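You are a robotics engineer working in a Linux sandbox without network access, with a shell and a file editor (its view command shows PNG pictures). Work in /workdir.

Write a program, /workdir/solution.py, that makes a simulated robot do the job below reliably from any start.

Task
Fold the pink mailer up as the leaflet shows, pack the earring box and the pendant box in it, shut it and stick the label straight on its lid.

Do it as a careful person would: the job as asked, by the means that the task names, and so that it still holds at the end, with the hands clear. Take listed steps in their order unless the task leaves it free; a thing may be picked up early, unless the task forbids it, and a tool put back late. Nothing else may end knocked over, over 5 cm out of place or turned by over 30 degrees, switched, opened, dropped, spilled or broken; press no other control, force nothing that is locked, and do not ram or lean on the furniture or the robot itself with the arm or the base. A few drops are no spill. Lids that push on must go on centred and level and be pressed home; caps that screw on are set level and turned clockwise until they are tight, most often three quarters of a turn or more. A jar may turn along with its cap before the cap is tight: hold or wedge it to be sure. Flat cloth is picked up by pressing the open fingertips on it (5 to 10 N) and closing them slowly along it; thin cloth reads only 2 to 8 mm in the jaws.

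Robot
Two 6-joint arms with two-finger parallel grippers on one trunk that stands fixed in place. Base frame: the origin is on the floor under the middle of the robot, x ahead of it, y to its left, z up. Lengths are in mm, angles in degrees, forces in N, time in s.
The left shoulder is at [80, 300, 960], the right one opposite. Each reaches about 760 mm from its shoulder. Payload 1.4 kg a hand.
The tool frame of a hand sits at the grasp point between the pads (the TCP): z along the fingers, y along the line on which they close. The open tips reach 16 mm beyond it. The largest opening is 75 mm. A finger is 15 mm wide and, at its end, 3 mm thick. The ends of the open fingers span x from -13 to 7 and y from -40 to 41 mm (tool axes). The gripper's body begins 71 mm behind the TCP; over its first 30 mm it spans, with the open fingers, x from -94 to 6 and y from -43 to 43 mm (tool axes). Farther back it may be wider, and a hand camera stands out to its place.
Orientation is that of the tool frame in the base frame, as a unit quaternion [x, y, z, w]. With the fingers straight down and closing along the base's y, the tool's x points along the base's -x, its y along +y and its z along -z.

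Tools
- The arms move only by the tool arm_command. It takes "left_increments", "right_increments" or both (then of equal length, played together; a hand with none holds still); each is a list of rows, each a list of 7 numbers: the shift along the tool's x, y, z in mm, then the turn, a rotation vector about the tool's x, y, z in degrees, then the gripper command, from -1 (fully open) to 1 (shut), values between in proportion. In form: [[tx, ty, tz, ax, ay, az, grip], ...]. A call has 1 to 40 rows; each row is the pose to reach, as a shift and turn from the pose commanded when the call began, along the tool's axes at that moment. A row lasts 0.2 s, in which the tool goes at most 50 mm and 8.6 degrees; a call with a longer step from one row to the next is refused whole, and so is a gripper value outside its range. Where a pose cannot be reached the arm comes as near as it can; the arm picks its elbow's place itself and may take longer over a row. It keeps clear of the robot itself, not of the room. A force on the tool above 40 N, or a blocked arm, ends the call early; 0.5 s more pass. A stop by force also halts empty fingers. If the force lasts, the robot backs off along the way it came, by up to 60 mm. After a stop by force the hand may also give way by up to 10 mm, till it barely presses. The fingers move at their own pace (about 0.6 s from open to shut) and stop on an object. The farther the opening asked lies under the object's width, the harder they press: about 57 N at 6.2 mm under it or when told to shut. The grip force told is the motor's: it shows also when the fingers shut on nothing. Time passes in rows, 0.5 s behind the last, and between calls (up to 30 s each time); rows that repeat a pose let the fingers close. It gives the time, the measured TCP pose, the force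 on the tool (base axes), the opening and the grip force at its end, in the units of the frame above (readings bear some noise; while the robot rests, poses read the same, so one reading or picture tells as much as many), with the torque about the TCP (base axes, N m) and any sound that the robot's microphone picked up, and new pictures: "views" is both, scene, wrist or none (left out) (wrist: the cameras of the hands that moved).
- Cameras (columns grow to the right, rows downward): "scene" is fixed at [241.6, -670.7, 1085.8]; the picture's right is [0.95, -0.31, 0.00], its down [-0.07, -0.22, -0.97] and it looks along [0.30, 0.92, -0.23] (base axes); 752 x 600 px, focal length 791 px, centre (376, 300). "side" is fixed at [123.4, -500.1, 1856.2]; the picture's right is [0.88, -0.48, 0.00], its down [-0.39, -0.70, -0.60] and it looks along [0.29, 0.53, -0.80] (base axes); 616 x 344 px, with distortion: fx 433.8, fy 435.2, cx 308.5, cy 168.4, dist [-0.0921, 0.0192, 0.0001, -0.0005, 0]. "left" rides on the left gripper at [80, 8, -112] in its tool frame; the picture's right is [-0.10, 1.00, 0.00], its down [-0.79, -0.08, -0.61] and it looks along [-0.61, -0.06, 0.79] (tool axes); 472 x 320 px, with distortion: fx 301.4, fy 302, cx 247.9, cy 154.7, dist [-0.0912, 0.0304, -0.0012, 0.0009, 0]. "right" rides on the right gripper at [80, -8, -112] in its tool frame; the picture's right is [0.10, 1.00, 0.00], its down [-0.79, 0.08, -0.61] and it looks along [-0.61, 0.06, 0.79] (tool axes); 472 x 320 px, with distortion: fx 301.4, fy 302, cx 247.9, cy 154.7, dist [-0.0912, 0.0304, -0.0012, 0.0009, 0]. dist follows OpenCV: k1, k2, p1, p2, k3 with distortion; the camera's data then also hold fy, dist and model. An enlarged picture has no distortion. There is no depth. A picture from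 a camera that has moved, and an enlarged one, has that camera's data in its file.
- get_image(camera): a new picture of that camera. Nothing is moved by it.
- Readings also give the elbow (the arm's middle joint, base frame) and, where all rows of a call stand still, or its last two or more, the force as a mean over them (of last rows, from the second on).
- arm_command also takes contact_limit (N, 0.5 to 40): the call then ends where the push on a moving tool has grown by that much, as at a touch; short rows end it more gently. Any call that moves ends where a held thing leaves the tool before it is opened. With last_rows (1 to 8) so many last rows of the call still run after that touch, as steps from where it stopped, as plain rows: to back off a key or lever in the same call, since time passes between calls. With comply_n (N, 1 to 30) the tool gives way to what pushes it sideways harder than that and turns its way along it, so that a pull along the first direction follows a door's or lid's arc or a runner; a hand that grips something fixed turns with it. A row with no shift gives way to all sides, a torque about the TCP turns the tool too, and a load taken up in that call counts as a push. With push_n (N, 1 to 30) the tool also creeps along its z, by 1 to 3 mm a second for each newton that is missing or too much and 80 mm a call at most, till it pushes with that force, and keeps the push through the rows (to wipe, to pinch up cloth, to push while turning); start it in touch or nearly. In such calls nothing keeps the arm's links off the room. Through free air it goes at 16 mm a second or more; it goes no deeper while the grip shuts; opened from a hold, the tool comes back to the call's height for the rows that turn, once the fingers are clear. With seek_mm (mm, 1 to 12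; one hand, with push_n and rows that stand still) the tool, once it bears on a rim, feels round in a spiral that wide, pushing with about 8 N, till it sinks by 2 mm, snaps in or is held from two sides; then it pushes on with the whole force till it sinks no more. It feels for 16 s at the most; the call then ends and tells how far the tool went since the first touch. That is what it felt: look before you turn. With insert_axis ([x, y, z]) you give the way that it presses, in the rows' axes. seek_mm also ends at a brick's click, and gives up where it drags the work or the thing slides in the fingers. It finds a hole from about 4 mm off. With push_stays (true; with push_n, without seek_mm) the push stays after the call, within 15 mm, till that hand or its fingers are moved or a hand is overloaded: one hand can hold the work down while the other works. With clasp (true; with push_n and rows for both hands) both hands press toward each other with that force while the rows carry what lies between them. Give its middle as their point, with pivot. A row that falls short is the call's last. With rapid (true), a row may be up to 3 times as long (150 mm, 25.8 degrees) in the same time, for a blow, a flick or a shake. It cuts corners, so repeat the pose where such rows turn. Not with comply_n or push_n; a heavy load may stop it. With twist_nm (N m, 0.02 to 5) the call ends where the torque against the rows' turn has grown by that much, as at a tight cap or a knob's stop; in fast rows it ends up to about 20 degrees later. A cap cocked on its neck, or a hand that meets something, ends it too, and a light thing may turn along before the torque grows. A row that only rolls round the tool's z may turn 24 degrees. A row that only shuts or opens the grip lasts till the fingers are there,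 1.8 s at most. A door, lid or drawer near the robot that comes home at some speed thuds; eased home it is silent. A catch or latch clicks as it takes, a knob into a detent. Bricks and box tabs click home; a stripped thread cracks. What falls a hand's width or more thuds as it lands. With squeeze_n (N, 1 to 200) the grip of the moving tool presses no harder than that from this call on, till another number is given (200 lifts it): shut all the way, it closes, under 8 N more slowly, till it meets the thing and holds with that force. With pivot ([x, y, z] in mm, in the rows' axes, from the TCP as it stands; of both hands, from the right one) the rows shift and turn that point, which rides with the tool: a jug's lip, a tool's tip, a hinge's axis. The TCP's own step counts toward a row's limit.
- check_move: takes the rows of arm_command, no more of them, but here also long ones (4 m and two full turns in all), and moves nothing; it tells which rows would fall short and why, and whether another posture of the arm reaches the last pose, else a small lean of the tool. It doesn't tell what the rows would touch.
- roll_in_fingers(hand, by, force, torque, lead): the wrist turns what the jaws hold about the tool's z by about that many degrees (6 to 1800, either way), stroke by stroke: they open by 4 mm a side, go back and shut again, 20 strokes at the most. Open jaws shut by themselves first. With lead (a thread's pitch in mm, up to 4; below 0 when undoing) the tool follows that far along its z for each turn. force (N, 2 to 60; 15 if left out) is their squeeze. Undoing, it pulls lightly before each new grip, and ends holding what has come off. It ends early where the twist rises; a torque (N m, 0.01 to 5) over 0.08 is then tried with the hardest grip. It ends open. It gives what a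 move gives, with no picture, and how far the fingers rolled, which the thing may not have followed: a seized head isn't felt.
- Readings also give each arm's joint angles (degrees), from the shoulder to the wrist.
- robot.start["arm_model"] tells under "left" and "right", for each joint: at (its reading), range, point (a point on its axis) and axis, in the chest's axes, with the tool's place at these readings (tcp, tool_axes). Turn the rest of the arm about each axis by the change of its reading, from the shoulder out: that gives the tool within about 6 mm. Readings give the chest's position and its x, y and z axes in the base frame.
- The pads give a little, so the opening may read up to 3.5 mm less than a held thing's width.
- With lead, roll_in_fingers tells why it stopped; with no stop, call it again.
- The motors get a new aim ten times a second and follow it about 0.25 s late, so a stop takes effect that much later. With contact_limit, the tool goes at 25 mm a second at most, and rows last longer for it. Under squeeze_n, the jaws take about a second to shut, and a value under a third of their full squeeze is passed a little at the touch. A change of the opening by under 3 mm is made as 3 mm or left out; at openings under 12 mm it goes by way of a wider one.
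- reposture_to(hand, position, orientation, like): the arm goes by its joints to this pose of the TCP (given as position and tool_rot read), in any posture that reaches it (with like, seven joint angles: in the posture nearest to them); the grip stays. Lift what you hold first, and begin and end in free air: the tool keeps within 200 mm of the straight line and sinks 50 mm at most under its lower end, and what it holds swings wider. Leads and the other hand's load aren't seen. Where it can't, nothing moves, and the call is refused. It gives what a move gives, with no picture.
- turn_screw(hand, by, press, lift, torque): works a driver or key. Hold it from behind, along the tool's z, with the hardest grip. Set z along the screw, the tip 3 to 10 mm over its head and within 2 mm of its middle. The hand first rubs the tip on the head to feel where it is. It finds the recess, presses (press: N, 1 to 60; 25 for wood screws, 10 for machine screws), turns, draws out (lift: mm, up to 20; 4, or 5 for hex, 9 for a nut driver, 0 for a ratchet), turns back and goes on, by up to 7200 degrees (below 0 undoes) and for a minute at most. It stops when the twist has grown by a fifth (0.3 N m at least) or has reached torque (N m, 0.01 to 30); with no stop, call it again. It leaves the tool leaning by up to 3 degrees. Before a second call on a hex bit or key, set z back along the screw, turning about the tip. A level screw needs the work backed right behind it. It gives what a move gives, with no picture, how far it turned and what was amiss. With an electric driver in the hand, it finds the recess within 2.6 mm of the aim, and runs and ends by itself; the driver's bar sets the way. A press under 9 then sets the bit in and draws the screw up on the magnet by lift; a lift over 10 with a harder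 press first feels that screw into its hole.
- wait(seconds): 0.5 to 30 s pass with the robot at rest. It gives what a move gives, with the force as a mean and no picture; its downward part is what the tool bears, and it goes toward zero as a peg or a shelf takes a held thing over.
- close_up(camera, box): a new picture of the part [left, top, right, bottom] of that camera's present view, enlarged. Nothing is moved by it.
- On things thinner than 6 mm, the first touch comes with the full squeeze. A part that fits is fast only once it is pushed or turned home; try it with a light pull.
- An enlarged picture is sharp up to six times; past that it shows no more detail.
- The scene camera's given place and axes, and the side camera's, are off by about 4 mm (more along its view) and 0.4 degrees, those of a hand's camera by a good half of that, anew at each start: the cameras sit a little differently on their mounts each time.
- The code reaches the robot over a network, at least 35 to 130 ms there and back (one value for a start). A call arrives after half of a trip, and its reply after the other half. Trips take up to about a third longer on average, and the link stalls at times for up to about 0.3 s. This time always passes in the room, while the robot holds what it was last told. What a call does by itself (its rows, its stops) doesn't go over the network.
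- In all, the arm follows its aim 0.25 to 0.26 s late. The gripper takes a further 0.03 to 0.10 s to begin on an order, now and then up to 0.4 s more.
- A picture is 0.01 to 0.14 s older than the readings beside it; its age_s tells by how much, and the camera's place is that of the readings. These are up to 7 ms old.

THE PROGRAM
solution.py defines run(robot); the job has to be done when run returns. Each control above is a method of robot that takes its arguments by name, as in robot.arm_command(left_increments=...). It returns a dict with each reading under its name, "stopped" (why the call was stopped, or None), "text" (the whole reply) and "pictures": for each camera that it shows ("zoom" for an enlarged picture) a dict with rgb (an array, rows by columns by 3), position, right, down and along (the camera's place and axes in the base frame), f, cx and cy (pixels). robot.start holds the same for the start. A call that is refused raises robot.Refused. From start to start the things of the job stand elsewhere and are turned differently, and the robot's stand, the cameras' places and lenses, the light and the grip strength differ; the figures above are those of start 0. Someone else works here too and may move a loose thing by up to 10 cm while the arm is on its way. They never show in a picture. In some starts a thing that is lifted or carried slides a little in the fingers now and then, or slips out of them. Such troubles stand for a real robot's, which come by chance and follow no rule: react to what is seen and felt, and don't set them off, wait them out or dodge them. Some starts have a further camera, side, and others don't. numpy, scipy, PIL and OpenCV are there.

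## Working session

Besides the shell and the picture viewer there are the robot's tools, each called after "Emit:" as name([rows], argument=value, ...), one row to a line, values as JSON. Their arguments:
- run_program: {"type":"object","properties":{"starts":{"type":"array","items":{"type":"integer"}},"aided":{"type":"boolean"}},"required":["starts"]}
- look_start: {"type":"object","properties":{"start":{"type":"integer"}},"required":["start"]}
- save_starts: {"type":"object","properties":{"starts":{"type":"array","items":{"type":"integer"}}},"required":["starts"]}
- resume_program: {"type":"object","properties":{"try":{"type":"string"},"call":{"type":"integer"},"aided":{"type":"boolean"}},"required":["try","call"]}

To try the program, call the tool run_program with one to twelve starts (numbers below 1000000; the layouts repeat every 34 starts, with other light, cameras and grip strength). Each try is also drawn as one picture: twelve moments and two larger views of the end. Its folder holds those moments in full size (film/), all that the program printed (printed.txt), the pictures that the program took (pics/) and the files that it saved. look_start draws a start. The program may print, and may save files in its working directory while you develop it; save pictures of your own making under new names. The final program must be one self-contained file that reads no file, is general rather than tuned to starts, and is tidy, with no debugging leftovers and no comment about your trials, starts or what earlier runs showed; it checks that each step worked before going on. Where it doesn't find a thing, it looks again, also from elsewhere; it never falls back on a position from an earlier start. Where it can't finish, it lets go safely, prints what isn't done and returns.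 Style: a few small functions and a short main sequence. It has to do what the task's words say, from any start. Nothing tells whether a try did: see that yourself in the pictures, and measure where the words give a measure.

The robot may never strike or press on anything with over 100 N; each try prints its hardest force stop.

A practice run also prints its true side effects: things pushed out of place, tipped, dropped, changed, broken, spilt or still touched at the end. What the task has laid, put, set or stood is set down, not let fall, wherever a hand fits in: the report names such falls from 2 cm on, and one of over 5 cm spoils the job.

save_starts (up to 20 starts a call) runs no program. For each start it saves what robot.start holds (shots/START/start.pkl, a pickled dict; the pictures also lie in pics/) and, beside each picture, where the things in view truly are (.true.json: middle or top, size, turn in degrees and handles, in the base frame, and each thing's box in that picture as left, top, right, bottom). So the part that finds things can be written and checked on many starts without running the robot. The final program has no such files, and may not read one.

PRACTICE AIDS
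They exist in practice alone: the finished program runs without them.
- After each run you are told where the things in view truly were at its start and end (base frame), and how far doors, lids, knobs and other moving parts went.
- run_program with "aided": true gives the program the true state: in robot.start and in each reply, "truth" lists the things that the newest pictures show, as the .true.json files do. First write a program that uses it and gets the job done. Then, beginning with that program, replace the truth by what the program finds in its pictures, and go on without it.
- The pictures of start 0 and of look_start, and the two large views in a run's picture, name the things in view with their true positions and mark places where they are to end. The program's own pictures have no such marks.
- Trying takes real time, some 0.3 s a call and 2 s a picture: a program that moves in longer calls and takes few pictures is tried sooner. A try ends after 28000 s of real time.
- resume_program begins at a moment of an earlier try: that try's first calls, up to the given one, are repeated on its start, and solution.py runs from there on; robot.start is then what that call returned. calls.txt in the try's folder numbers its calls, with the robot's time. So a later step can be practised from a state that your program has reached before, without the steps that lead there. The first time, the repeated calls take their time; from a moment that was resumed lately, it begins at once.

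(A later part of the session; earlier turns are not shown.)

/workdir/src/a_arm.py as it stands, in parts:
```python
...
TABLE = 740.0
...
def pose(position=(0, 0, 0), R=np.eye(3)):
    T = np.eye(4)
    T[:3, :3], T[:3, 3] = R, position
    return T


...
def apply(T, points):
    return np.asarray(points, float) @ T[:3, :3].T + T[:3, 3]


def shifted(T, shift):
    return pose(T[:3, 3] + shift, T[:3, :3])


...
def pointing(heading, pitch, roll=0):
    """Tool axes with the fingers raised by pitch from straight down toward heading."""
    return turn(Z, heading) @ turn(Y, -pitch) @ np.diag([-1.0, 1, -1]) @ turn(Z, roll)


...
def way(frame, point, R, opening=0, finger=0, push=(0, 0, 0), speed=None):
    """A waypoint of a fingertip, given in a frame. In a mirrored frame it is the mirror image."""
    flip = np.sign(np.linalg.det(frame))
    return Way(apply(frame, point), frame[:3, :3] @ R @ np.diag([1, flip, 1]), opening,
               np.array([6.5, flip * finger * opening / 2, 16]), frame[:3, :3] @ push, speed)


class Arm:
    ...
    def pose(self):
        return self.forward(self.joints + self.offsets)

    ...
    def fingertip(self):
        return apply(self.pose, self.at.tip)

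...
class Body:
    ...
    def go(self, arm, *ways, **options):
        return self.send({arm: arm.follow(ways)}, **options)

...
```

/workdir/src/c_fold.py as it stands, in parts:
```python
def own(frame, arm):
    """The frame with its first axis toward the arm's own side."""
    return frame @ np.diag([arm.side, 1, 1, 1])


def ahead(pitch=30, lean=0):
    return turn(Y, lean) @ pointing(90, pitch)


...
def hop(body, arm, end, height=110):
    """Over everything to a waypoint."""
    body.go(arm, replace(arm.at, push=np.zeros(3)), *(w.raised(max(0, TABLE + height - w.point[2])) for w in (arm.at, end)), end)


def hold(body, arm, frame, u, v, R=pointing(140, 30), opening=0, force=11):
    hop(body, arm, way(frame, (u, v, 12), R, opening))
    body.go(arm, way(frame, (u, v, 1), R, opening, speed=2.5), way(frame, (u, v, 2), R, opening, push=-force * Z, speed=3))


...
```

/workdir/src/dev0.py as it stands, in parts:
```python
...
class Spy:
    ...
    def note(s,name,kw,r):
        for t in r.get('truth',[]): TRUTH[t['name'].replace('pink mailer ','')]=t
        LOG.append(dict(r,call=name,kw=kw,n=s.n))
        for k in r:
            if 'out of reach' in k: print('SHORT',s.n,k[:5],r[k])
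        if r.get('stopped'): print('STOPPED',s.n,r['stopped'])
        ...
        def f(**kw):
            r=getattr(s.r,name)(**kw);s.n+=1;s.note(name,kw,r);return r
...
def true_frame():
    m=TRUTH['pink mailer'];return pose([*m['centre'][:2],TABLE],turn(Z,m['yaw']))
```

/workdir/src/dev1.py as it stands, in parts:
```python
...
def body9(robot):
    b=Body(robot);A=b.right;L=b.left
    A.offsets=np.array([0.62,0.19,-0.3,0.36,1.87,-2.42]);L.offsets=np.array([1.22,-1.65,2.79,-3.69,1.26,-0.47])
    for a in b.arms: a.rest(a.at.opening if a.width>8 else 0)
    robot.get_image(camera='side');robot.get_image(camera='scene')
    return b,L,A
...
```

```bash
cd /workdir && ls && cat src/a_arm.py && cat src/c_fold.py && cat src/dev0.py src/dev1.py && cat e9.py && cat mk.sh last.sh
```

```text
cal0.py
cal1.py
cal2.py
dry.py
e8.py
e9.py
geo0.py
hand.py
last.sh
lay.py
lg.py
mk.sh
mont.py
old
pics
rect.py
runs
shape.py
shots
solution.py
src
start0
summ.py
v
from dataclasses import dataclass, field, replace

import cv2
import numpy as np
from scipy import ndimage
from scipy.optimize import least_squares
from scipy.spatial.transform import Rotation

HANDS = ('left', 'right')
TABLE = 740.0
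X, Y, Z = np.eye(3)
JOINTS = [0, 1, 3, 4, 5, 6]
STIFFNESS = np.array([80, 80, 80, 10, 10, 10.0])
FRICTION_LAG = np.array([0.25, 1.1, 0.75, 0.9, 0.7, 0.75])
SAG = np.array([0, 0.2, 0.25, 0, 0, 0])


def unit(v):
    v = np.asarray(v, float)
    return v / np.linalg.norm(v, axis=-1, keepdims=True)


def turn(axis, degrees):
    return cv2.Rodrigues(np.asarray(axis, float) * np.radians(degrees))[0]


def turn_of(R):
    return Rotation.from_matrix(R[:3, :3]).as_rotvec(degrees=True)


def pose(position=(0, 0, 0), R=np.eye(3)):
    T = np.eye(4)
    T[:3, :3], T[:3, 3] = R, position
    return T


def inverse(T):
    return pose(-T[:3, :3].T @ T[:3, 3], T[:3, :3].T)


def apply(T, points):
    return np.asarray(points, float) @ T[:3, :3].T + T[:3, 3]


def shifted(T, shift):
    return pose(T[:3, 3] + shift, T[:3, :3])


def between(A, B, t):
    return pose(A[:3, 3] * (1 - t) + B[:3, 3] * t, A[:3, :3] @ turn(turn_of(inverse(A) @ B), t))


def apart(A, B):
    return np.linalg.norm(A[:3, 3] - B[:3, 3]), np.linalg.norm(turn_of(inverse(A) @ B))


def pointing(heading, pitch, roll=0):
    """Tool axes with the fingers raised by pitch from straight down toward heading."""
    return turn(Z, heading) @ turn(Y, -pitch) @ np.diag([-1.0, 1, -1]) @ turn(Z, roll)


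@dataclass
class Way:
    """A waypoint: the point tip of the tool lies at point and pushes with push. speed is in mm a row, None for brisk."""
    point: np.ndarray
    R: np.ndarray
    opening: float
    tip: np.ndarray
    push: np.ndarray = field(default_factory=lambda: np.zeros(3))
    speed: float = None

    @property
    def tool(self):
        return pose(self.point - self.R @ self.tip, self.R)

    def raised(self, height):
        return replace(self, point=self.point + Z * height, push=np.zeros(3), speed=None)

    def toward(self, end):
        """The rows from here to end."""
        length = np.linalg.norm(end.point - apply(self.tool, end.tip))
        size = max(length, 0.5 * abs(end.opening - self.opening))
        rotation = turn_of(self.R.T @ end.R)
        least = max(np.linalg.norm(rotation) / 4.5, np.linalg.norm(end.push - self.push) / 2.5)
        if end.speed:
            shares = np.linspace(0, 1, int(max(size / end.speed, least)) + 2)[1:]
        else:
            shares = 0.5 - 0.5 * np.cos(np.linspace(0, np.pi, int(max(0.9 * np.sqrt(size), size / 23, least)) + 2)[1:])
        return [Way(self.point + t * (end.point - self.point), self.R @ turn(rotation, t),
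                    self.opening + t * (end.opening - self.opening), self.tip + t * (end.tip - self.tip),
                    self.push + t * (end.push - self.push)) for t in shares]


def way(frame, point, R, opening=0, finger=0, push=(0, 0, 0), speed=None):
    """A waypoint of a fingertip, given in a frame. In a mirrored frame it is the mirror image."""
    flip = np.sign(np.linalg.det(frame))
    return Way(apply(frame, point), frame[:3, :3] @ R @ np.diag([1, flip, 1]), opening,
               np.array([6.5, flip * finger * opening / 2, 16]), frame[:3, :3] @ push, speed)


class Arm:
    """One arm's kinematics. Its true joint angles are those that it reads plus offsets."""

    def __init__(self, name, start):
        model, chest = start['arm_model'][name], np.array(start['chest position'])
        self.name = name
        self.side = 1 if name == 'right' else -1
        self.zero = np.array(model['at'])[JOINTS]
        self.points = np.array(model['point'])[JOINTS] + chest
        self.axes = unit(np.array(model['axis'])[JOINTS])
        self.low, self.high = np.array(model['range'])[JOINTS].T
        self.tool = pose(np.array(model['tcp']) + chest, Rotation.from_matrix(np.transpose(model['tool_axes'])).as_matrix())
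        self.offsets = np.zeros(6)
        self.read(start)
        self.rest(min(75.0, self.width))

    def read(self, reply):
        self.joints = np.array(reply[self.name + '_joint angles'])[JOINTS]
        self.width = reply[self.name + '_width']
        self.force = np.array(reply[self.name + '_wrist_force'])

    def rest(self, opening):
        self.aim, self.trend = self.joints.copy(), np.zeros(6)
        self.goal = self.joints + self.offsets
        self.at = Way(self.pose[:3, 3], self.pose[:3, :3], opening, np.zeros(3))

    @property
    def pose(self):
        return self.forward(self.joints + self.offsets)

    @property
    def fingertip(self):
        return apply(self.pose, self.at.tip)

    def chain(self, joints):
        R, t, points, axes = np.eye(3), np.zeros(3), np.empty((6, 3)), np.empty((6, 3))
        for i, angle in enumerate(joints - self.zero):
            points[i], axes[i] = R @ self.points[i] + t, R @ self.axes[i]
            R = R @ turn(self.axes[i], angle)
            t = points[i] - R @ self.points[i]
        return pose(t, R) @ self.tool, points, axes

    def forward(self, joints):
        return self.chain(joints)[0]

    def solve(self, target, joints):
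        """The true joint angles for a tool pose, starting from joints, and by how much they miss it."""
        for _ in range(30):
            T, points, axes = self.chain(joints)
            error = np.r_[target[:3, 3] - T[:3, 3], 3 * turn_of(target[:3, :3] @ T[:3, :3].T)]
            if error @ error < 0.005:
                break
            J = np.hstack([np.radians(np.cross(axes, T[:3, 3] - points)), 3 * axes])
            step = np.linalg.solve(J @ J.T + 0.02 * np.eye(6), J @ error)
            joints = np.clip(joints + step * min(1, 25 / abs(step).max()), self.low + self.offsets + 2, self.high + self.offsets - 2)
        return joints, np.linalg.norm(error)

    def aim_for(self, joints, row):
        """The joint command that takes the soft, sticky arm to the true angles joints with the row's push."""
        self.trend = np.clip(self.trend + (joints - self.goal) / 0.1, -1, 1)
        self.goal, self.at = joints, row
        T, points, axes = self.chain(joints)
        give = np.degrees(np.cross(axes, apply(T, row.tip) - points) @ row.push / 1000 / STIFFNESS)
        give /= max(1, *np.divide(apart(T, self.forward(joints + give)), (70, 13)))
        return np.r_[joints - self.offsets + FRICTION_LAG * self.trend - SAG + give, row.opening]

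    def follow(self, ways):
        aims = []
        for end in ways:
            for row in self.at.toward(end):
                joints, miss = self.solve(row.tool, self.goal)
                aims.append(self.aim_for(joints, row))
            if miss > 3:
                print('unreachable', self.name, end.point, joints, miss)
        return aims


class Body:
    def __init__(self, robot):
        self.robot = robot
        self.left, self.right = self.arms = [Arm(hand, robot.start) for hand in HANDS]

    def hear(self, reply):
        for arm in self.arms:
            arm.read(reply)
        self.reply = reply

    def send(self, aims, **options):
        """Plays rows of joint commands and openings, by arm. False if the robot stopped short."""
        rows = {arm: [np.r_[arm.aim, aims[arm][0][6]]] for arm in aims}
        for k in range(max(map(len, aims.values()))):
            ends = {arm: (rows[arm][-1], aim[min(k, len(aim) - 1)]) for arm, aim in aims.items()}
            size = max(max(np.divide(apart(arm.forward(a[:6]), arm.forward(b[:6])), (44, 7.6))) for arm, (a, b) in ends.items())
            for arm in aims:
                rows[arm] += list(np.linspace(*ends[arm], int(size) + 2)[1:])
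        for first in range(1, max(map(len, rows.values())), 40):
            call = {}
            for arm in aims:
                part, back = rows[arm][first:first + 40], inverse(arm.forward(arm.aim))
                steps = [(back @ arm.forward(row[:6]), np.clip(1 - row[6] / 37.5, -1, 1)) for row in part]
                call[arm.name + '_increments'] = [np.r_[T[:3, 3], turn_of(T), grip].tolist() for T, grip in steps]
                arm.aim = part[-1][:6]
            self.hear(self.robot.arm_command(**call, **options))
            if self.reply['stopped']:
                for arm in self.arms:
                    arm.rest(arm.at.opening)
                return False
        return True

    def go(self, arm, *ways, **options):
        return self.send({arm: arm.follow(ways)}, **options)

    def wait(self, seconds):
        self.hear(self.robot.wait(seconds=seconds))


def own(frame, arm):
    """The frame with its first axis toward the arm's own side."""
    return frame @ np.diag([arm.side, 1, 1, 1])


def ahead(pitch=30, lean=0):
    return turn(Y, lean) @ pointing(90, pitch)


def spoke(angle):
    return np.array([np.cos(np.radians(angle)), 0, np.sin(np.radians(angle))])


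def rise(body, arm, height=110):
    body.go(arm, replace(arm.at, push=np.zeros(3)), arm.at.raised(max(0, TABLE + height - arm.at.point[2])))


def hop(body, arm, end, height=110):
    """Over everything to a waypoint."""
    body.go(arm, replace(arm.at, push=np.zeros(3)), *(w.raised(max(0, TABLE + height - w.point[2])) for w in (arm.at, end)), end)


def hold(body, arm, frame, u, v, R=pointing(140, 30), opening=0, force=11):
    hop(body, arm, way(frame, (u, v, 12), R, opening))
    body.go(arm, way(frame, (u, v, 1), R, opening, speed=2.5), way(frame, (u, v, 2), R, opening, push=-force * Z, speed=3))


def pry(body, arm, hinge, radius, pitch=30):
    """Lifts a flat flap by the friction of a fingertip on its edge. The flap lies along the first axis of hinge."""
    R = ahead(pitch, -18)
    hop(body, arm, way(hinge, (radius + 10, 0, 10), R))
    body.go(arm, way(hinge, (radius + 10, 0, -3), R, speed=2.5), way(hinge, (radius + 10, 0, -3), R, push=-2.4 * Z, speed=2.5))
    hinge = shifted(hinge, Z * (arm.fingertip[2] - TABLE))
    body.go(arm, way(hinge, (radius + 10, 0, 0), R, push=-1.5 * Z, speed=3), way(hinge, (radius - 2, 0, 0), R, push=(-6, 0, -1.5), speed=2))
    t = '%.1f %s' % (hinge[2, 3] - TABLE, apply(np.linalg.inv(hinge), arm.fingertip).round(1))
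    body.go(arm, *(way(hinge, (radius - 2) * spoke(a), R, push=-5.5 * spoke(a) + min(a / 20, 0.7) * spoke(a + 90), speed=4) for a in range(0, 55, 9)))
    note('pried ' + t, hinge, arm)
    body.go(arm, way(hinge, (radius + 16) * spoke(52), R, speed=6), way(hinge, (radius + 22) * spoke(25), ahead(pitch, 15)))


def scoop(body, arm, hinge, radius, angle, pitch=30):
    R = ahead(pitch, 15)
    body.go(arm, way(hinge, (radius + 14, 0, 8), R), way(hinge, (radius + 12, 0, 1), R, speed=2.5), way(hinge, (radius - 8, 0, 1), R, push=-2 * X, speed=4))
    note('under', hinge, arm)
    body.go(arm, *(way(hinge, (radius - 12) * spoke(a), ahead(pitch, 22), push=-np.clip(3.5 - a / 20, 0, 2) * spoke(a) + spoke(a + 90), speed=6)
                   for a in np.linspace(10, angle, int(angle / 15))))
    note('swept', hinge, arm)


def crease(body, arm, hinge, radius, seconds, pitch=30):
    scoop(body, arm, hinge, radius, 160, pitch)
    R = ahead(pitch, 18)
    body.go(arm, way(hinge, (16 - radius, 0, 4), R, push=-6 * Z, speed=3))
    body.wait(seconds)
    note('flat', hinge, arm)
    body.go(arm, *(way(hinge, (radius - 8) * spoke(a), R, speed=8) for a in (150, 120, 90)), way(hinge, (radius + 10) * spoke(65), R, speed=8))
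    note('creased', hinge, arm)


def raise_back(body, arm, frame):
    def at(angle, opening, **more):
        return way(frame, np.array([77, 51, 0]) + turn(X, angle) @ (0, 32, 25), ahead(22 + angle * 0.28, 5), opening, **more)
    hop(body, arm, at(0, 36))
    body.go(arm, at(0, 13, speed=4))
    body.go(arm, *[at(0, 0, speed=60)] * 15, squeeze_n=4)
    note('ear held %.1f' % arm.width, frame, arm)
    body.go(arm, *(at(angle, 0, speed=5) for angle in range(15, 91, 15)), at(92, 0, speed=5, push=-4 * Z))
    note('back up', frame, arm)


def roll_side(body, arm, frame):
    def at(u, z, lean, opening, speed=6, **more):
        return way(frame, (80.8 + u, 0, z), ahead(40, lean), opening, finger=1, speed=speed, **more)
    hop(body, arm, at(135, 14, 22, 0, None))
    for step in ((104, 14, 22, 0), (90, 43, 22, 0), (56, 77, 22, 0), (13, 92, 22, 25), (-30, 85, 22, 50), (-45, 62, 20, 50), (-41, 38, 10, 44), (-26, 20, 0, 28), (-10, 14, 0, 13)):
        body.go(arm, at(*step))
        note('roll', frame, arm)
    body.go(arm, *[at(-2.4, 14, 0, 0, 60)] * 8)
    note('pinched %.1f' % arm.width, frame, arm)
    body.go(arm, at(-17, 14, 0, 30))
    rise(body, arm)
    note('rolled', frame, arm)


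def pinch_ear(body, arm, frame):
    R = pointing(180, 35)
    def at(u, v, opening, speed=8):
        return way(frame, (u, v, 25), R, opening, finger=-1, speed=speed)
    hop(body, arm, at(114, -68, 50, None))
    body.go(arm, at(112, -45, 50), at(100, -25, 50), at(80, -18, 42), at(62, -22, 34))
    note('ear round', frame, arm)
    body.go(arm, at(52, -36, 18), at(50, -51, 0))
    body.wait(2)
    note('ear pinched %.1f' % arm.width, frame, arm)
    body.go(arm, at(56, -30, 26), at(75, -20, 42), at(100, -25, 50))
    rise(body, arm)
    note('ear free', frame, arm)
import pickle
np.set_printoptions(precision=2,suppress=True,linewidth=200)
LOG=[];TRUTH={}
class Spy:
    def __init__(s,r):
        s.r=r;s.start=r.start;s.Refused=r.Refused;s.n=0;s.note('start',{},r.start)
    def note(s,name,kw,r):
        for t in r.get('truth',[]): TRUTH[t['name'].replace('pink mailer ','')]=t
        LOG.append(dict(r,call=name,kw=kw,n=s.n))
        for k in r:
            if 'out of reach' in k: print('SHORT',s.n,k[:5],r[k])
        if r.get('stopped'): print('STOPPED',s.n,r['stopped'])
    def __getattr__(s,name):
        def f(**kw):
            r=getattr(s.r,name)(**kw);s.n+=1;s.note(name,kw,r);return r
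        return f
DOWN=np.diag([-1.,1,-1])
def ori(yaw,pitch=0,roll=0):
    return turn(Z,yaw)@turn(Y,-pitch)@DOWN@turn(Z,roll)
def zoom(robot,cam,P,half):
    p=robot.start['pictures'][cam];d=np.array(P)-p['position'];z=d@p['along'];H,W=p['rgb'].shape[:2]
    u,v=p['cx']+p['f']*d@p['right']/z,p['cy']+p['f']*d@p['down']/z;w=half*p['f']/z
    return robot.close_up(camera=cam,box=[int(max(0,u-w)),int(max(0,v-w*H/W)),int(min(W,u+w)),int(min(H,v+w*H/W))])
def run(robot):
    robot=Spy(robot)
    try: main(robot)
    finally: pickle.dump(LOG,open('log.pkl','wb'))
SHORT={'front wall':'F','back wall':'B','lid':'Lid','tuck flap':'Tk','left front ear':'lFE','right front ear':'rFE','left back ear':'lBE','right back ear':'rBE','left outer wall':'lO','left wall top':'lT','left inner wall':'lI','right outer wall':'rO','right wall top':'rT','right inner wall':'rI','left lid wing':'lW','right lid wing':'rW'}
def ang(l=None):
    l=l or LOG[-1]
    T={t['name'].replace('pink mailer ',''):t for t in l.get('truth',[])}
    m=T.get('pink mailer')
    return (f"M{m['centre'][0]:.0f},{m['centre'][1]:.0f},{m['centre'][2]:.0f},{m['yaw']:.0f},{m['tilt']:.0f} " if m else '')+' '.join(f"{s}{T[n]['now']:.0f}" for n,s in SHORT.items() if n in T and abs(T[n]['now'])>.5)
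def true_frame():
    m=TRUTH['pink mailer'];return pose([*m['centre'][:2],TABLE],turn(Z,m['yaw']))
def note(text,frame=None,arm=None):
    print(LOG[-1]['n'],text,'' if arm is None else apply(np.linalg.inv(frame),arm.fingertip).round().astype(int),ang(),*[l for l in LOG[-1].get('text','').split('\n') if 'sound' in l or 'click' in l])
def body9(robot):
    b=Body(robot);A=b.right;L=b.left
    A.offsets=np.array([0.62,0.19,-0.3,0.36,1.87,-2.42]);L.offsets=np.array([1.22,-1.65,2.79,-3.69,1.26,-0.47])
    for a in b.arms: a.rest(a.at.opening if a.width>8 else 0)
    robot.get_image(camera='side');robot.get_image(camera='scene')
    return b,L,A
def snap(robot,P=(0,0,30),half=150,cam='scene'): zoom(robot,cam,apply(true_frame(),P),half)
DRY=False
def moved(x,y,yaw):
    if DRY: TRUTH['pink mailer']=dict(TRUTH['pink mailer'],centre=[x,y,741],yaw=yaw)
def main(robot):
    b,L,A=body9(robot);S=lambda a:own(true_frame(),a)
    def park(a,v=0): hop(b,a,way(S(a),(190,v,120),ahead(30,0)))
    def pries(arm,H,r,name,pitch=30):
        for k in range(3):
            pry(b,arm,S(arm)@H,r,pitch);robot.get_image(camera=arm.name)
            if TRUTH[name]['now']>8: break
    park(A)
    M=true_frame();hold(b,L,M,-150,0,ahead(20),0,4);b.go(L,way(M,(-160,70,2),ahead(20),push=(1,3,-4),speed=6),way(M,(-160,70,5),ahead(20),speed=6));moved(440,0,-88);note('drag')
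    for arm,other in((A,L),(L,A)):
        park(arm,75);hold(b,other,S(other),62,25,pointing(150,35))
        H=pose((78.4,75,0));pries(arm,H,47.1,arm.name+' back ear');crease(b,arm,S(arm)@H,47.1,.5)
    park(L,40);park(A,-40);robot.get_image(camera='side')
    hold(b,L,S(L),25,40,pointing(175,42))
    H=pose((35,-51,0),turn(Z,-90))@np.diag([1,-1,1,1])
    pries(A,H,57.3,'front wall',38);crease(b,A,S(A)@H,57.3,8,38)
    for arm,other in((A,L),(L,A)):
        park(arm,-40);hold(b,other,S(other),62,10,pointing(160,35))
        pinch_ear(b,arm,S(arm))
        pries(arm,pose((141.2,-22,0)),60.3,arm.name+' inner wall')
    park(L);park(A);snap(robot);robot.get_image(camera='side')
    hold(b,L,S(L),40,0,pointing(165,30))
    raise_back(b,A,S(A));snap(robot)
    roll_side(b,L,S(L));snap(robot)
f=$1; shift; cat src/a_arm.py src/c_fold.py src/dev0.py src/dev1.py $f > solution.py; python dry.py "$@" > v/dry.txt 2>&1; grep -i -B3 "Error" v/dry.txt | tail -8; grep -E "unreach|TIGHT" v/dry.txt | head -30
R=$(ls -d /workdir/runs/* | tail -1); date +%T; echo $R; head -c -1900 $R/printed.txt
```

Emit:
run_program(starts=[9], aided=true)

```text
start 9: the program ran to its end; ended at 421 s after 136 calls; force stops 0; side effects: mailer right back ear is still touched; picture: runs/026_start9/film.png
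truly, at the start (base frame, mm): pink mailer middle [398.0, 17.0, 741.0], turned -76.0 degrees; earring box middle [448.0, 272.0, 749.0], turned 8.0 degrees; pink mailer inside top [402.0, 18.0, 742.0], turned -76.0 degrees; pendant box middle [369.0, 354.0, 749.0], turned 118.0 degrees; label middle [578.0, -217.0, 802.0], turned -81.0 degrees; black clay slug middle [435.0, -420.0, 747.0], turned -90.0 degrees; white clay slug middle [435.0, -485.0, 747.0], turned -90.0 degrees; pink mailer left inner wall middle [355.0, 183.0, 741.0], turned to -0.0 degrees (shut 90.0, open 0.0); pink mailer left front ear middle [297.0, 95.0, 741.0], turned to -0.0 degrees (shut 90.0, open 0.0); pink mailer left wall top middle [363.0, 154.0, 741.0], turned to -0.0 degrees (shut 90.0, open 0.0); pink mailer left outer wall middle [370.0, 124.0, 741.0], turned to -0.0 degrees (shut 90.0, open 0.0); purple clay slug middle [505.0, -425.0, 747.0], turned -90.0 degrees; pink clay slug middle [505.0, -490.0, 747.0], turned -90.0 degrees; pink mailer left back ear middle [449.0, 134.0, 741.0], turned to 0.0 degrees (shut 90.0, open 0.0); pink mailer front wall middle [321.0, -3.0, 741.0], turned to 0.0 degrees (shut 90.0, open 0.0); daisy clay bead middle [435.0, 370.0, 748.0], turned -90.0 degrees
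truly, at the end (base frame, mm): pink mailer middle [371.0, 9.0, 745.0], turned -74.0 degrees; earring box middle [448.0, 272.0, 749.0], turned 8.0 degrees; pink mailer inside top [375.0, 10.0, 746.0], turned -74.0 degrees; pendant box middle [369.0, 354.0, 749.0], turned 118.0 degrees; label middle [578.0, -217.0, 802.0], turned -81.0 degrees; pink mailer right back ear middle [466.0, -47.0, 765.0], turned to 86.3 degrees (shut 90.0, open 0.0); pink mailer right lid wing middle [550.0, -38.0, 748.0], turned to 0.1 degrees (shut 90.0, open 0.0); pink mailer back wall middle [448.0, 31.0, 743.0], turned to 8.9 degrees (shut 90.0, open 0.0); pink mailer right outer wall middle [401.0, -97.0, 746.0], turned to 0.6 degrees (shut 90.0, open 0.0); pink mailer left back ear middle [423.0, 106.0, 765.0], turned to 88.8 degrees (shut 90.0, open 0.0); pink mailer right wall top middle [409.0, -127.0, 746.0], turned to -0.9 degrees (shut 90.0, open 0.0); pink mailer lid middle [523.0, 52.0, 748.0], turned to -0.9 degrees (shut 90.0, open 0.0); pink mailer right inner wall middle [418.0, -155.0, 752.0], turned to 13.7 degrees (shut 90.0, open 0.0); pink mailer left outer wall middle [341.0, 115.0, 745.0], turned to 0.1 degrees (shut 90.0, open 0.0); pink mailer left wall top middle [333.0, 145.0, 745.0], turned to -0.2 degrees (shut 90.0, open 0.0); pink mailer left inner wall middle [326.0, 172.0, 757.0], turned to 24.5 degrees (shut 90.0, open 0.0)
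truly, parts that move: pink mailer left inner wall turns from 90 (shut) to 0 (open) degrees: -0 at the start, -0 to 55.7 on the way, 24.5 at the end; pink mailer left front ear turns from 90 (shut) to 0 (open) degrees: -0 at the start, -0 to 0.1 on the way, 0.1 at the end; pink mailer left wall top turns from 90 (shut) to 0 (open) degrees: -0 at the start, -1.8 to 11.1 on the way, -0.2 at the end; pink mailer left outer wall turns from 90 (shut) to 0 (open) degrees: -0 at the start, -0.1 to 0.1 on the way, 0.1 at the end; pink mailer left back ear turns from 90 (shut) to 0 (open) degrees: 0 at the start, 0 to 172 on the way, 88.8 at the end; pink mailer front wall turns from 90 (shut) to 0 (open) degrees: 0 at the start, 0 to 0.2 on the way, 0.1 at the end; pink mailer right inner wall turns from 90 (shut) to 0 (open) degrees: -0 at the start, -0 to 35.4 on the way, 13.7 at the end; pink mailer right wall top turns from 90 (shut) to 0 (open) degrees: -0 at the start, -1 to 13.8 on the way, -0.9 at the end
0
19 flat [-32  -4   5] M416,28,741,-79,0 rBE172
20 creased [24 -1 49] M416,28,741,-79,0 rBE95
27 pried 0.6 [8.8 4.9 4.7] [-2 -2 29] M416,28,741,-79,0 rBE95
33 pried 0.2 [39.8  2.7 -0. ] [ 2 -2 30] M418,27,741,-80,0 lBE10 rBE95
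36 under [41  2  4] M418,27,741,-80,0 lBE9 rBE95
37 swept [-35   1  15] M419,27,741,-81,0 lBE154 rBE95
39 flat [-31  -4   4] M419,27,741,-81,0 lBE172 rBE95
40 creased [23  1 52] M419,27,741,-81,0 lBE95 rBE95
49 pried -0.7 [52.7 -5.5  1.6] [ 4  1 41] M425,28,741,-78,0 lBE94 rBE95
55 pried -0.5 [53.6 -3.8  1.4] [ 3 -1 40] M431,29,741,-75,0 lBE94 rBE95
61 pried -0.0 [12.8  3.9  7.7] [ 3 -2 37] M434,29,741,-73,0 lBE94 rBE95
64 under [30  1 12] M434,29,741,-73,0 lBE94 rBE95
65 swept [-43  -1  14] M434,29,741,-73,0 lBE94 rBE95
67 flat [-37  -5   0] M434,29,741,-73,0 lBE94 rBE95
68 creased [26 -1 62] M434,29,741,-73,0 lBE94 rBE95
73 ear round [ 60 -19  28] M433,27,741,-73,0 lBE94 rBE95
75 ear pinched 0.0 [ 50 -50  21] M433,27,741,-73,0 lBE94 rBE95
77 ear free [100 -26 108] M433,27,741,-73,0 lBE94
81 pried 0.0 [58.2 -0.3 -0.7] [37 -3 44] M431,29,741,-73,0 lBE94 rT14 rI35
88 ear round [ 62 -20  27] M431,29,741,-73,0 lBE94 rBE95 rT-1 rI14
90 ear pinched 0.0 [ 50 -50  26] M431,29,741,-73,0 lBE94 rBE95 rT-1 rI14
92 ear free [100 -24 111] M431,29,741,-73,0 rBE95 rT-1 rI14
96 pried -0.7 [56.5  2.8  0.5] [ 8  4 44] M431,28,741,-73,0 rBE95 rT-1 rI14
102 pried -0.5 [57.4 -1.8 -0.2] [ 9  5 44] M431,27,741,-73,0 rBE95 lT-2 lI5 rT-1 rI14
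108 pried -0.8 [59.4  0.2 -0.5] [26  0 49] M431,26,741,-73,0 rBE95 lT11 lI56 rT-1 rI14
119 ear held 1.8 [78 86 29] M430,26,741,-73,0 lBE94 rBE86 rT-1
120 back up [87 40 43] M417,21,741,-81,0 B29 lBE94 rBE86 rT-1
124 roll [184   2  15] M373,12,744,-74,4 B9 Lid-1 lBE94 rBE86 lI24 rT-1 rI14
125 roll [169   4  47] M373,12,744,-74,4 B9 Lid-1 lBE94 rBE86 lI24 rT-1 rI14
126 roll [135   2  81] M373,12,744,-74,4 B9 Lid-1 lBE94 rBE86 lI24 rT-1 rI14
127 roll [93  0 94] M373,12,744,-74,4 B9 Lid-1 lBE94 rBE86 lI24 rT-1 rI14
128 roll [52 -1 84] M373,12,744,-74,4 B9 Lid-1 lBE94 rBE86 lI24 rT-1 rI14
129 roll [36  0 63] M373,12,744,-74,4 B9 Lid-1 lBE94 rBE86 lI24 rT-1 rI14
130 roll [37  0 39] M373,11,744,-74,4 B9 Lid-1 lBE95 rBE86 rT-1 rI14
131 roll [52  1 22] M372,11,744,-74,4 B9 Lid-1 lBE96 rBE86 lI24 rT-1
132 roll [73 -4 13] M372,11,745,-74,4 B9 Lid-1 lBE95 rBE86 lI24 rT-1
133 pinched 1.3 [79  4 16] M375,13,746,-77,4 B9 Lid-1 lBE89 rBE88 lI24 rO1 rT-1
135 rolled [ 65   2 109] M371,9,745,-74,5 B9 Lid-1 lBE89 rBE86 lI24 rO1 rT-1 rI14
```

```bash
cd /workdir && . ./last.sh; ls $R $R/pics | head -60
```

```text
06:41:39
/workdir/runs/026_start9
6 drag  M416,26,741,-81,0 
13 pried -0.2 [43.3  3.5  1.9] [ 2 -7 27] M415,28,741,-80,0 rBE13
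16 under [44  1  5] M416,28,741,-80,0 rBE13
17 swept [-35  -1  14] M416,28,741,-79,0 rBE160
19 flat [-32  -4   5] M416,28,741,-79,0 rBE172
20 creased [24 -1 49] M416,28,741,-79,0 rBE95
27 pried 0.6 [8.8 4.9 4.7] [-2 -2 29] M416,28,741,-79,0 rBE95
33 pried 0.2 [39.8  2.7 -0. ] [ 2 -2 30] M418,27,741,-80,0 lBE10 rBE95
36 under [41  2  4] M418,27,741,-80,0 lBE9 rBE95
37 swept [-35   1  15] M419,27,741,-81,0 lBE154 rBE95
39 flat [-31  -4   4] M419,27,741,-81,0 lBE172 rBE95
40 creased [23  1 52] M419,27,741,-81,0 lBE95 rBE95
49 pried -0.7 [52.7 -5.5  1.6] [ 4  1 41] M425,28,741,-78,0 lBE94 rBE95
55 pried -0.5 [53.6 -3.8  1.4] [ 3 -1 40] M431,29,741,-75,0 lBE94 rBE95
61 pried -0.0 [12.8 /workdir/runs/026_start9:
calls.txt
film
film.png
log.pkl
pics
printed.txt
solution.py

/workdir/runs/026_start9/pics:
000_left.json
000_left.png
000_right.json
000_right.png
000_scene.json
000_scene.png
000_side.json
000_side.png
001_side.json
001_side.png
002_scene.json
002_scene.png
020_right.json
020_right.png
040_left.json
040_left.png
048_left.json
048_left.png
060_side.json
060_side.png
071_right.json
071_right.png
079_right.json
079_right.png
086_right.json
086_right.png
111_right.json
111_right.png
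129_left.json
129_left.png
136_left.json
136_left.png
143_left.json
143_left.png
147_zoom.json
147_zoom.png
148_side.json
148_side.png
156_zoom.json
156_zoom.png
172_zoom.json
172_zoom.png
```

View /workdir/runs/026_start9/film.png

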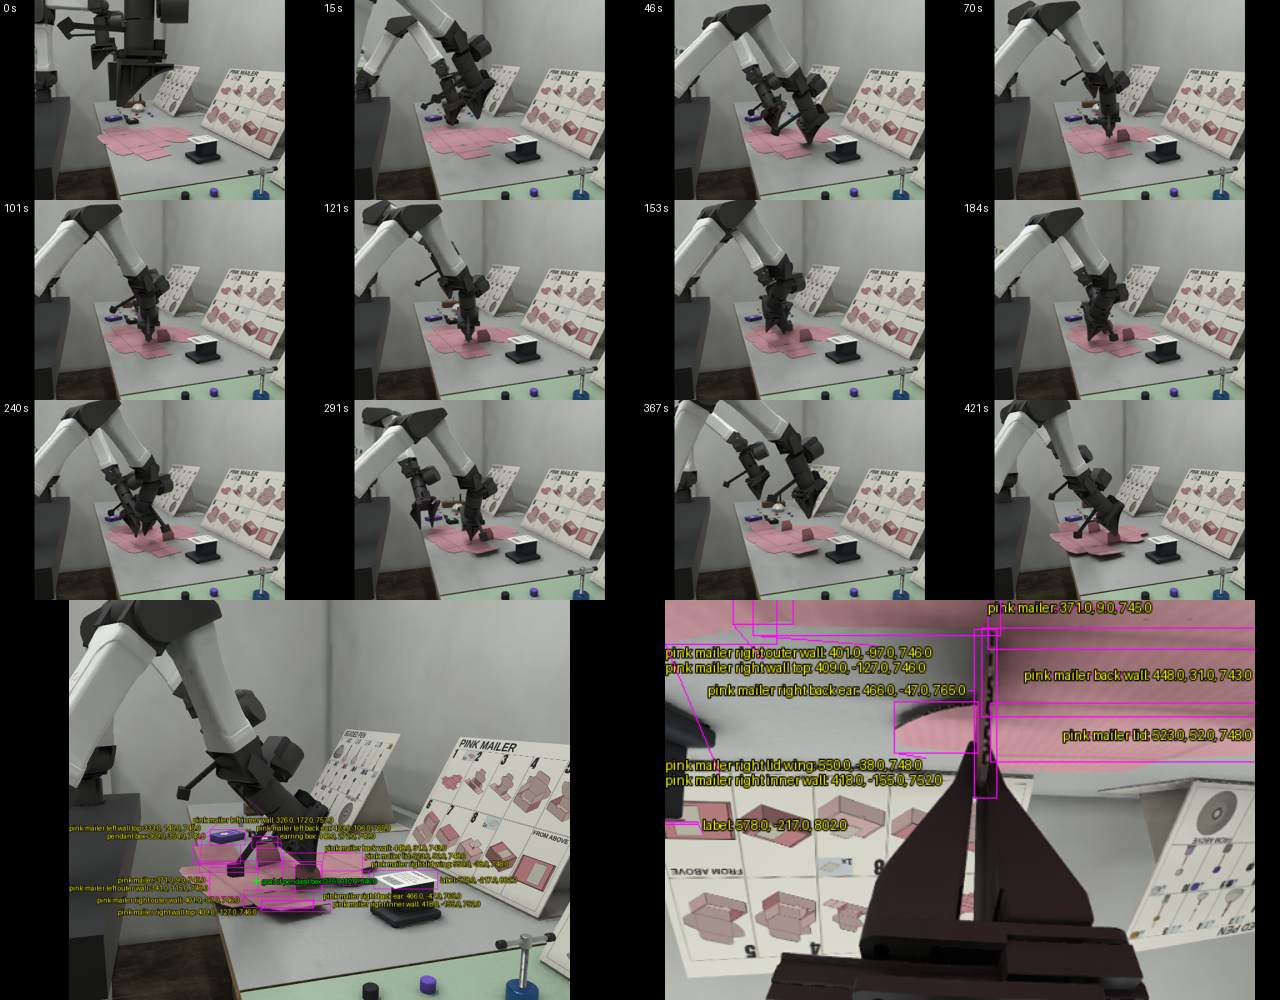

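```bash
cd /workdir && cat > e10.py <<'E'
def main(robot):
    b,L,A=body9(robot);S=lambda a:own(true_frame(),a)
    def park(a,v=0): hop(b,a,way(S(a),(190,v,120),ahead(30,0)))
    def trial(arm,name,R,op,F,first):
        H=S(arm)@pose((78.4,75,0));r=47.1
        w=lambda p,**k:way(H,p,R,op,finger=fing,**k)
        fing=np.sign((R@Y)[0]) if op else 0
        if first: hop(b,arm,w((r+9,0,10)),50)
        b.go(arm,w((r+9,0,3),speed=5),w((r+9,0,-2),push=-2*Z,speed=2.5),w((r+9,0,-2),push=-2*Z,speed=2.5))
        H=shifted(H,Z*(arm.fingertip[2]-TABLE))
        b.go(arm,w((r+8,0,0),push=-1*Z,speed=3),w((r-2,0,0),push=(-F,0,-1),speed=2))
        p=apply(np.linalg.inv(H),arm.fingertip)
        b.go(arm,w((r-3,0,9),push=(-F,0,0),speed=2),views='wrist')
        q=apply(np.linalg.inv(H),arm.fingertip);a=TRUTH[arm.name+' back ear']['now']
        b.go(arm,w((r+9,0,10),speed=5))
        return '%4.1f(%.0f,%.1f>%.0f,%.0f)'%(a,p[0],p[2],q[0],q[2])
    V=[('pad+5',ahead(25,5),50,4),('pad+14',ahead(25,14),40,4),('pad+25',ahead(25,25),30,4),('h135p45',pointing(135,45),0,4),('h160p33',pointing(160,33),0,4),('cl-8',ahead(25,-8),0,4)]
    park(A)
    for arm,other in((A,L),(L,A)):
        park(arm,75);hold(b,other,S(other),62,70,pointing(150,35),force=13)
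        for name,R,op,F in V:
            print(arm.name[0],name,*[trial(arm,name,R,op,F+k,k==-1) for k in (-1,0,2)])
        note('')
    park(A);park(L)
E
sh mk.sh e10.py 9; cat lay.py; ls v | head -50
```

```text
TIGHT l:main380/hold/hop joint 7
import json,glob,numpy as np,cv2
half=[(0,-108),(100,-107),(125.5,-92),(125.5,-52),(201.5,-46),(201.5,46),(125.5,52),(125.5,92),(100,107),(72.5,110),(122.6,154.5),(122.6,187.5),(73,204),(68.8,243),(49,263),(0,263)]
out=np.array(half+[(-a,b) for a,b in half[::-1]])
def things(s):
    T={}
    for f in glob.glob(f'shots/{s}/pics/*.true.json'):
        for t in json.load(open(f))['things']: T[t['name']]=t
    return T
if __name__=='__main__':
  tiles=[];names=set()
  for s in range(34):
    T=things(s);names|=set(T)
    im=np.full((200,270,3),255,np.uint8);k=0.22
    P=lambda p:np.int32(np.round(np.c_[135-np.atleast_2d(p)[:,1]*k,195-np.atleast_2d(p)[:,0]*k]))
    def R(y): y=np.radians(y);return np.array([[np.cos(y),np.sin(y)],[-np.sin(y),np.cos(y)]])
    m=T['pink mailer'];cv2.fillPoly(im,[P(out@R(m['yaw'])+m['centre'][:2])],(190,170,250))
    for n,t in T.items():
        if 'mailer' in n or 'size' not in t: continue
        c=np.array([[-1,-1],[1,-1],[1,1],[-1,1]])*np.array(t['size'][:2])/2
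        cv2.fillPoly(im,[P(c@R(t['yaw'])+t['centre'][:2])],(0,0,255) if n=='label' else (200,0,120) if 'box' in n else (0,0,0))
    d=T.get('daisy clay bead')
    if d: cv2.line(im,tuple(P([d['centre'][0]-145,600])[0]),tuple(P([d['centre'][0]-145,-600])[0]),(0,150,0))
    for y in(300,-300): cv2.circle(im,tuple(P([60,y])[0]),5,(0,0,0))
    cv2.drawMarker(im,tuple(P([420,0])[0]),(255,0,0),0,8)
    cv2.putText(im,str(s),(3,14),0,.5,(0,0,0));cv2.rectangle(im,(0,0),(269,199),(128,128,128));tiles.append(im)
    print(s,m['centre'][:2],m['yaw'],'edge',d and d['centre'][0]-145,'bead y',d and d['centre'][1],'label',T['label']['centre'][:2],T['label']['yaw'])
  tiles+=[tiles[0]*0]*2
  cv2.imwrite('v/lay.png',np.vstack([np.hstack(tiles[i:i+6]) for i in range(0,36,6)]))
  print([n for n in names if 'mailer' not in n])
a.jpg
a.png
b.jpg
dry.txt
film.png
lay.png
```

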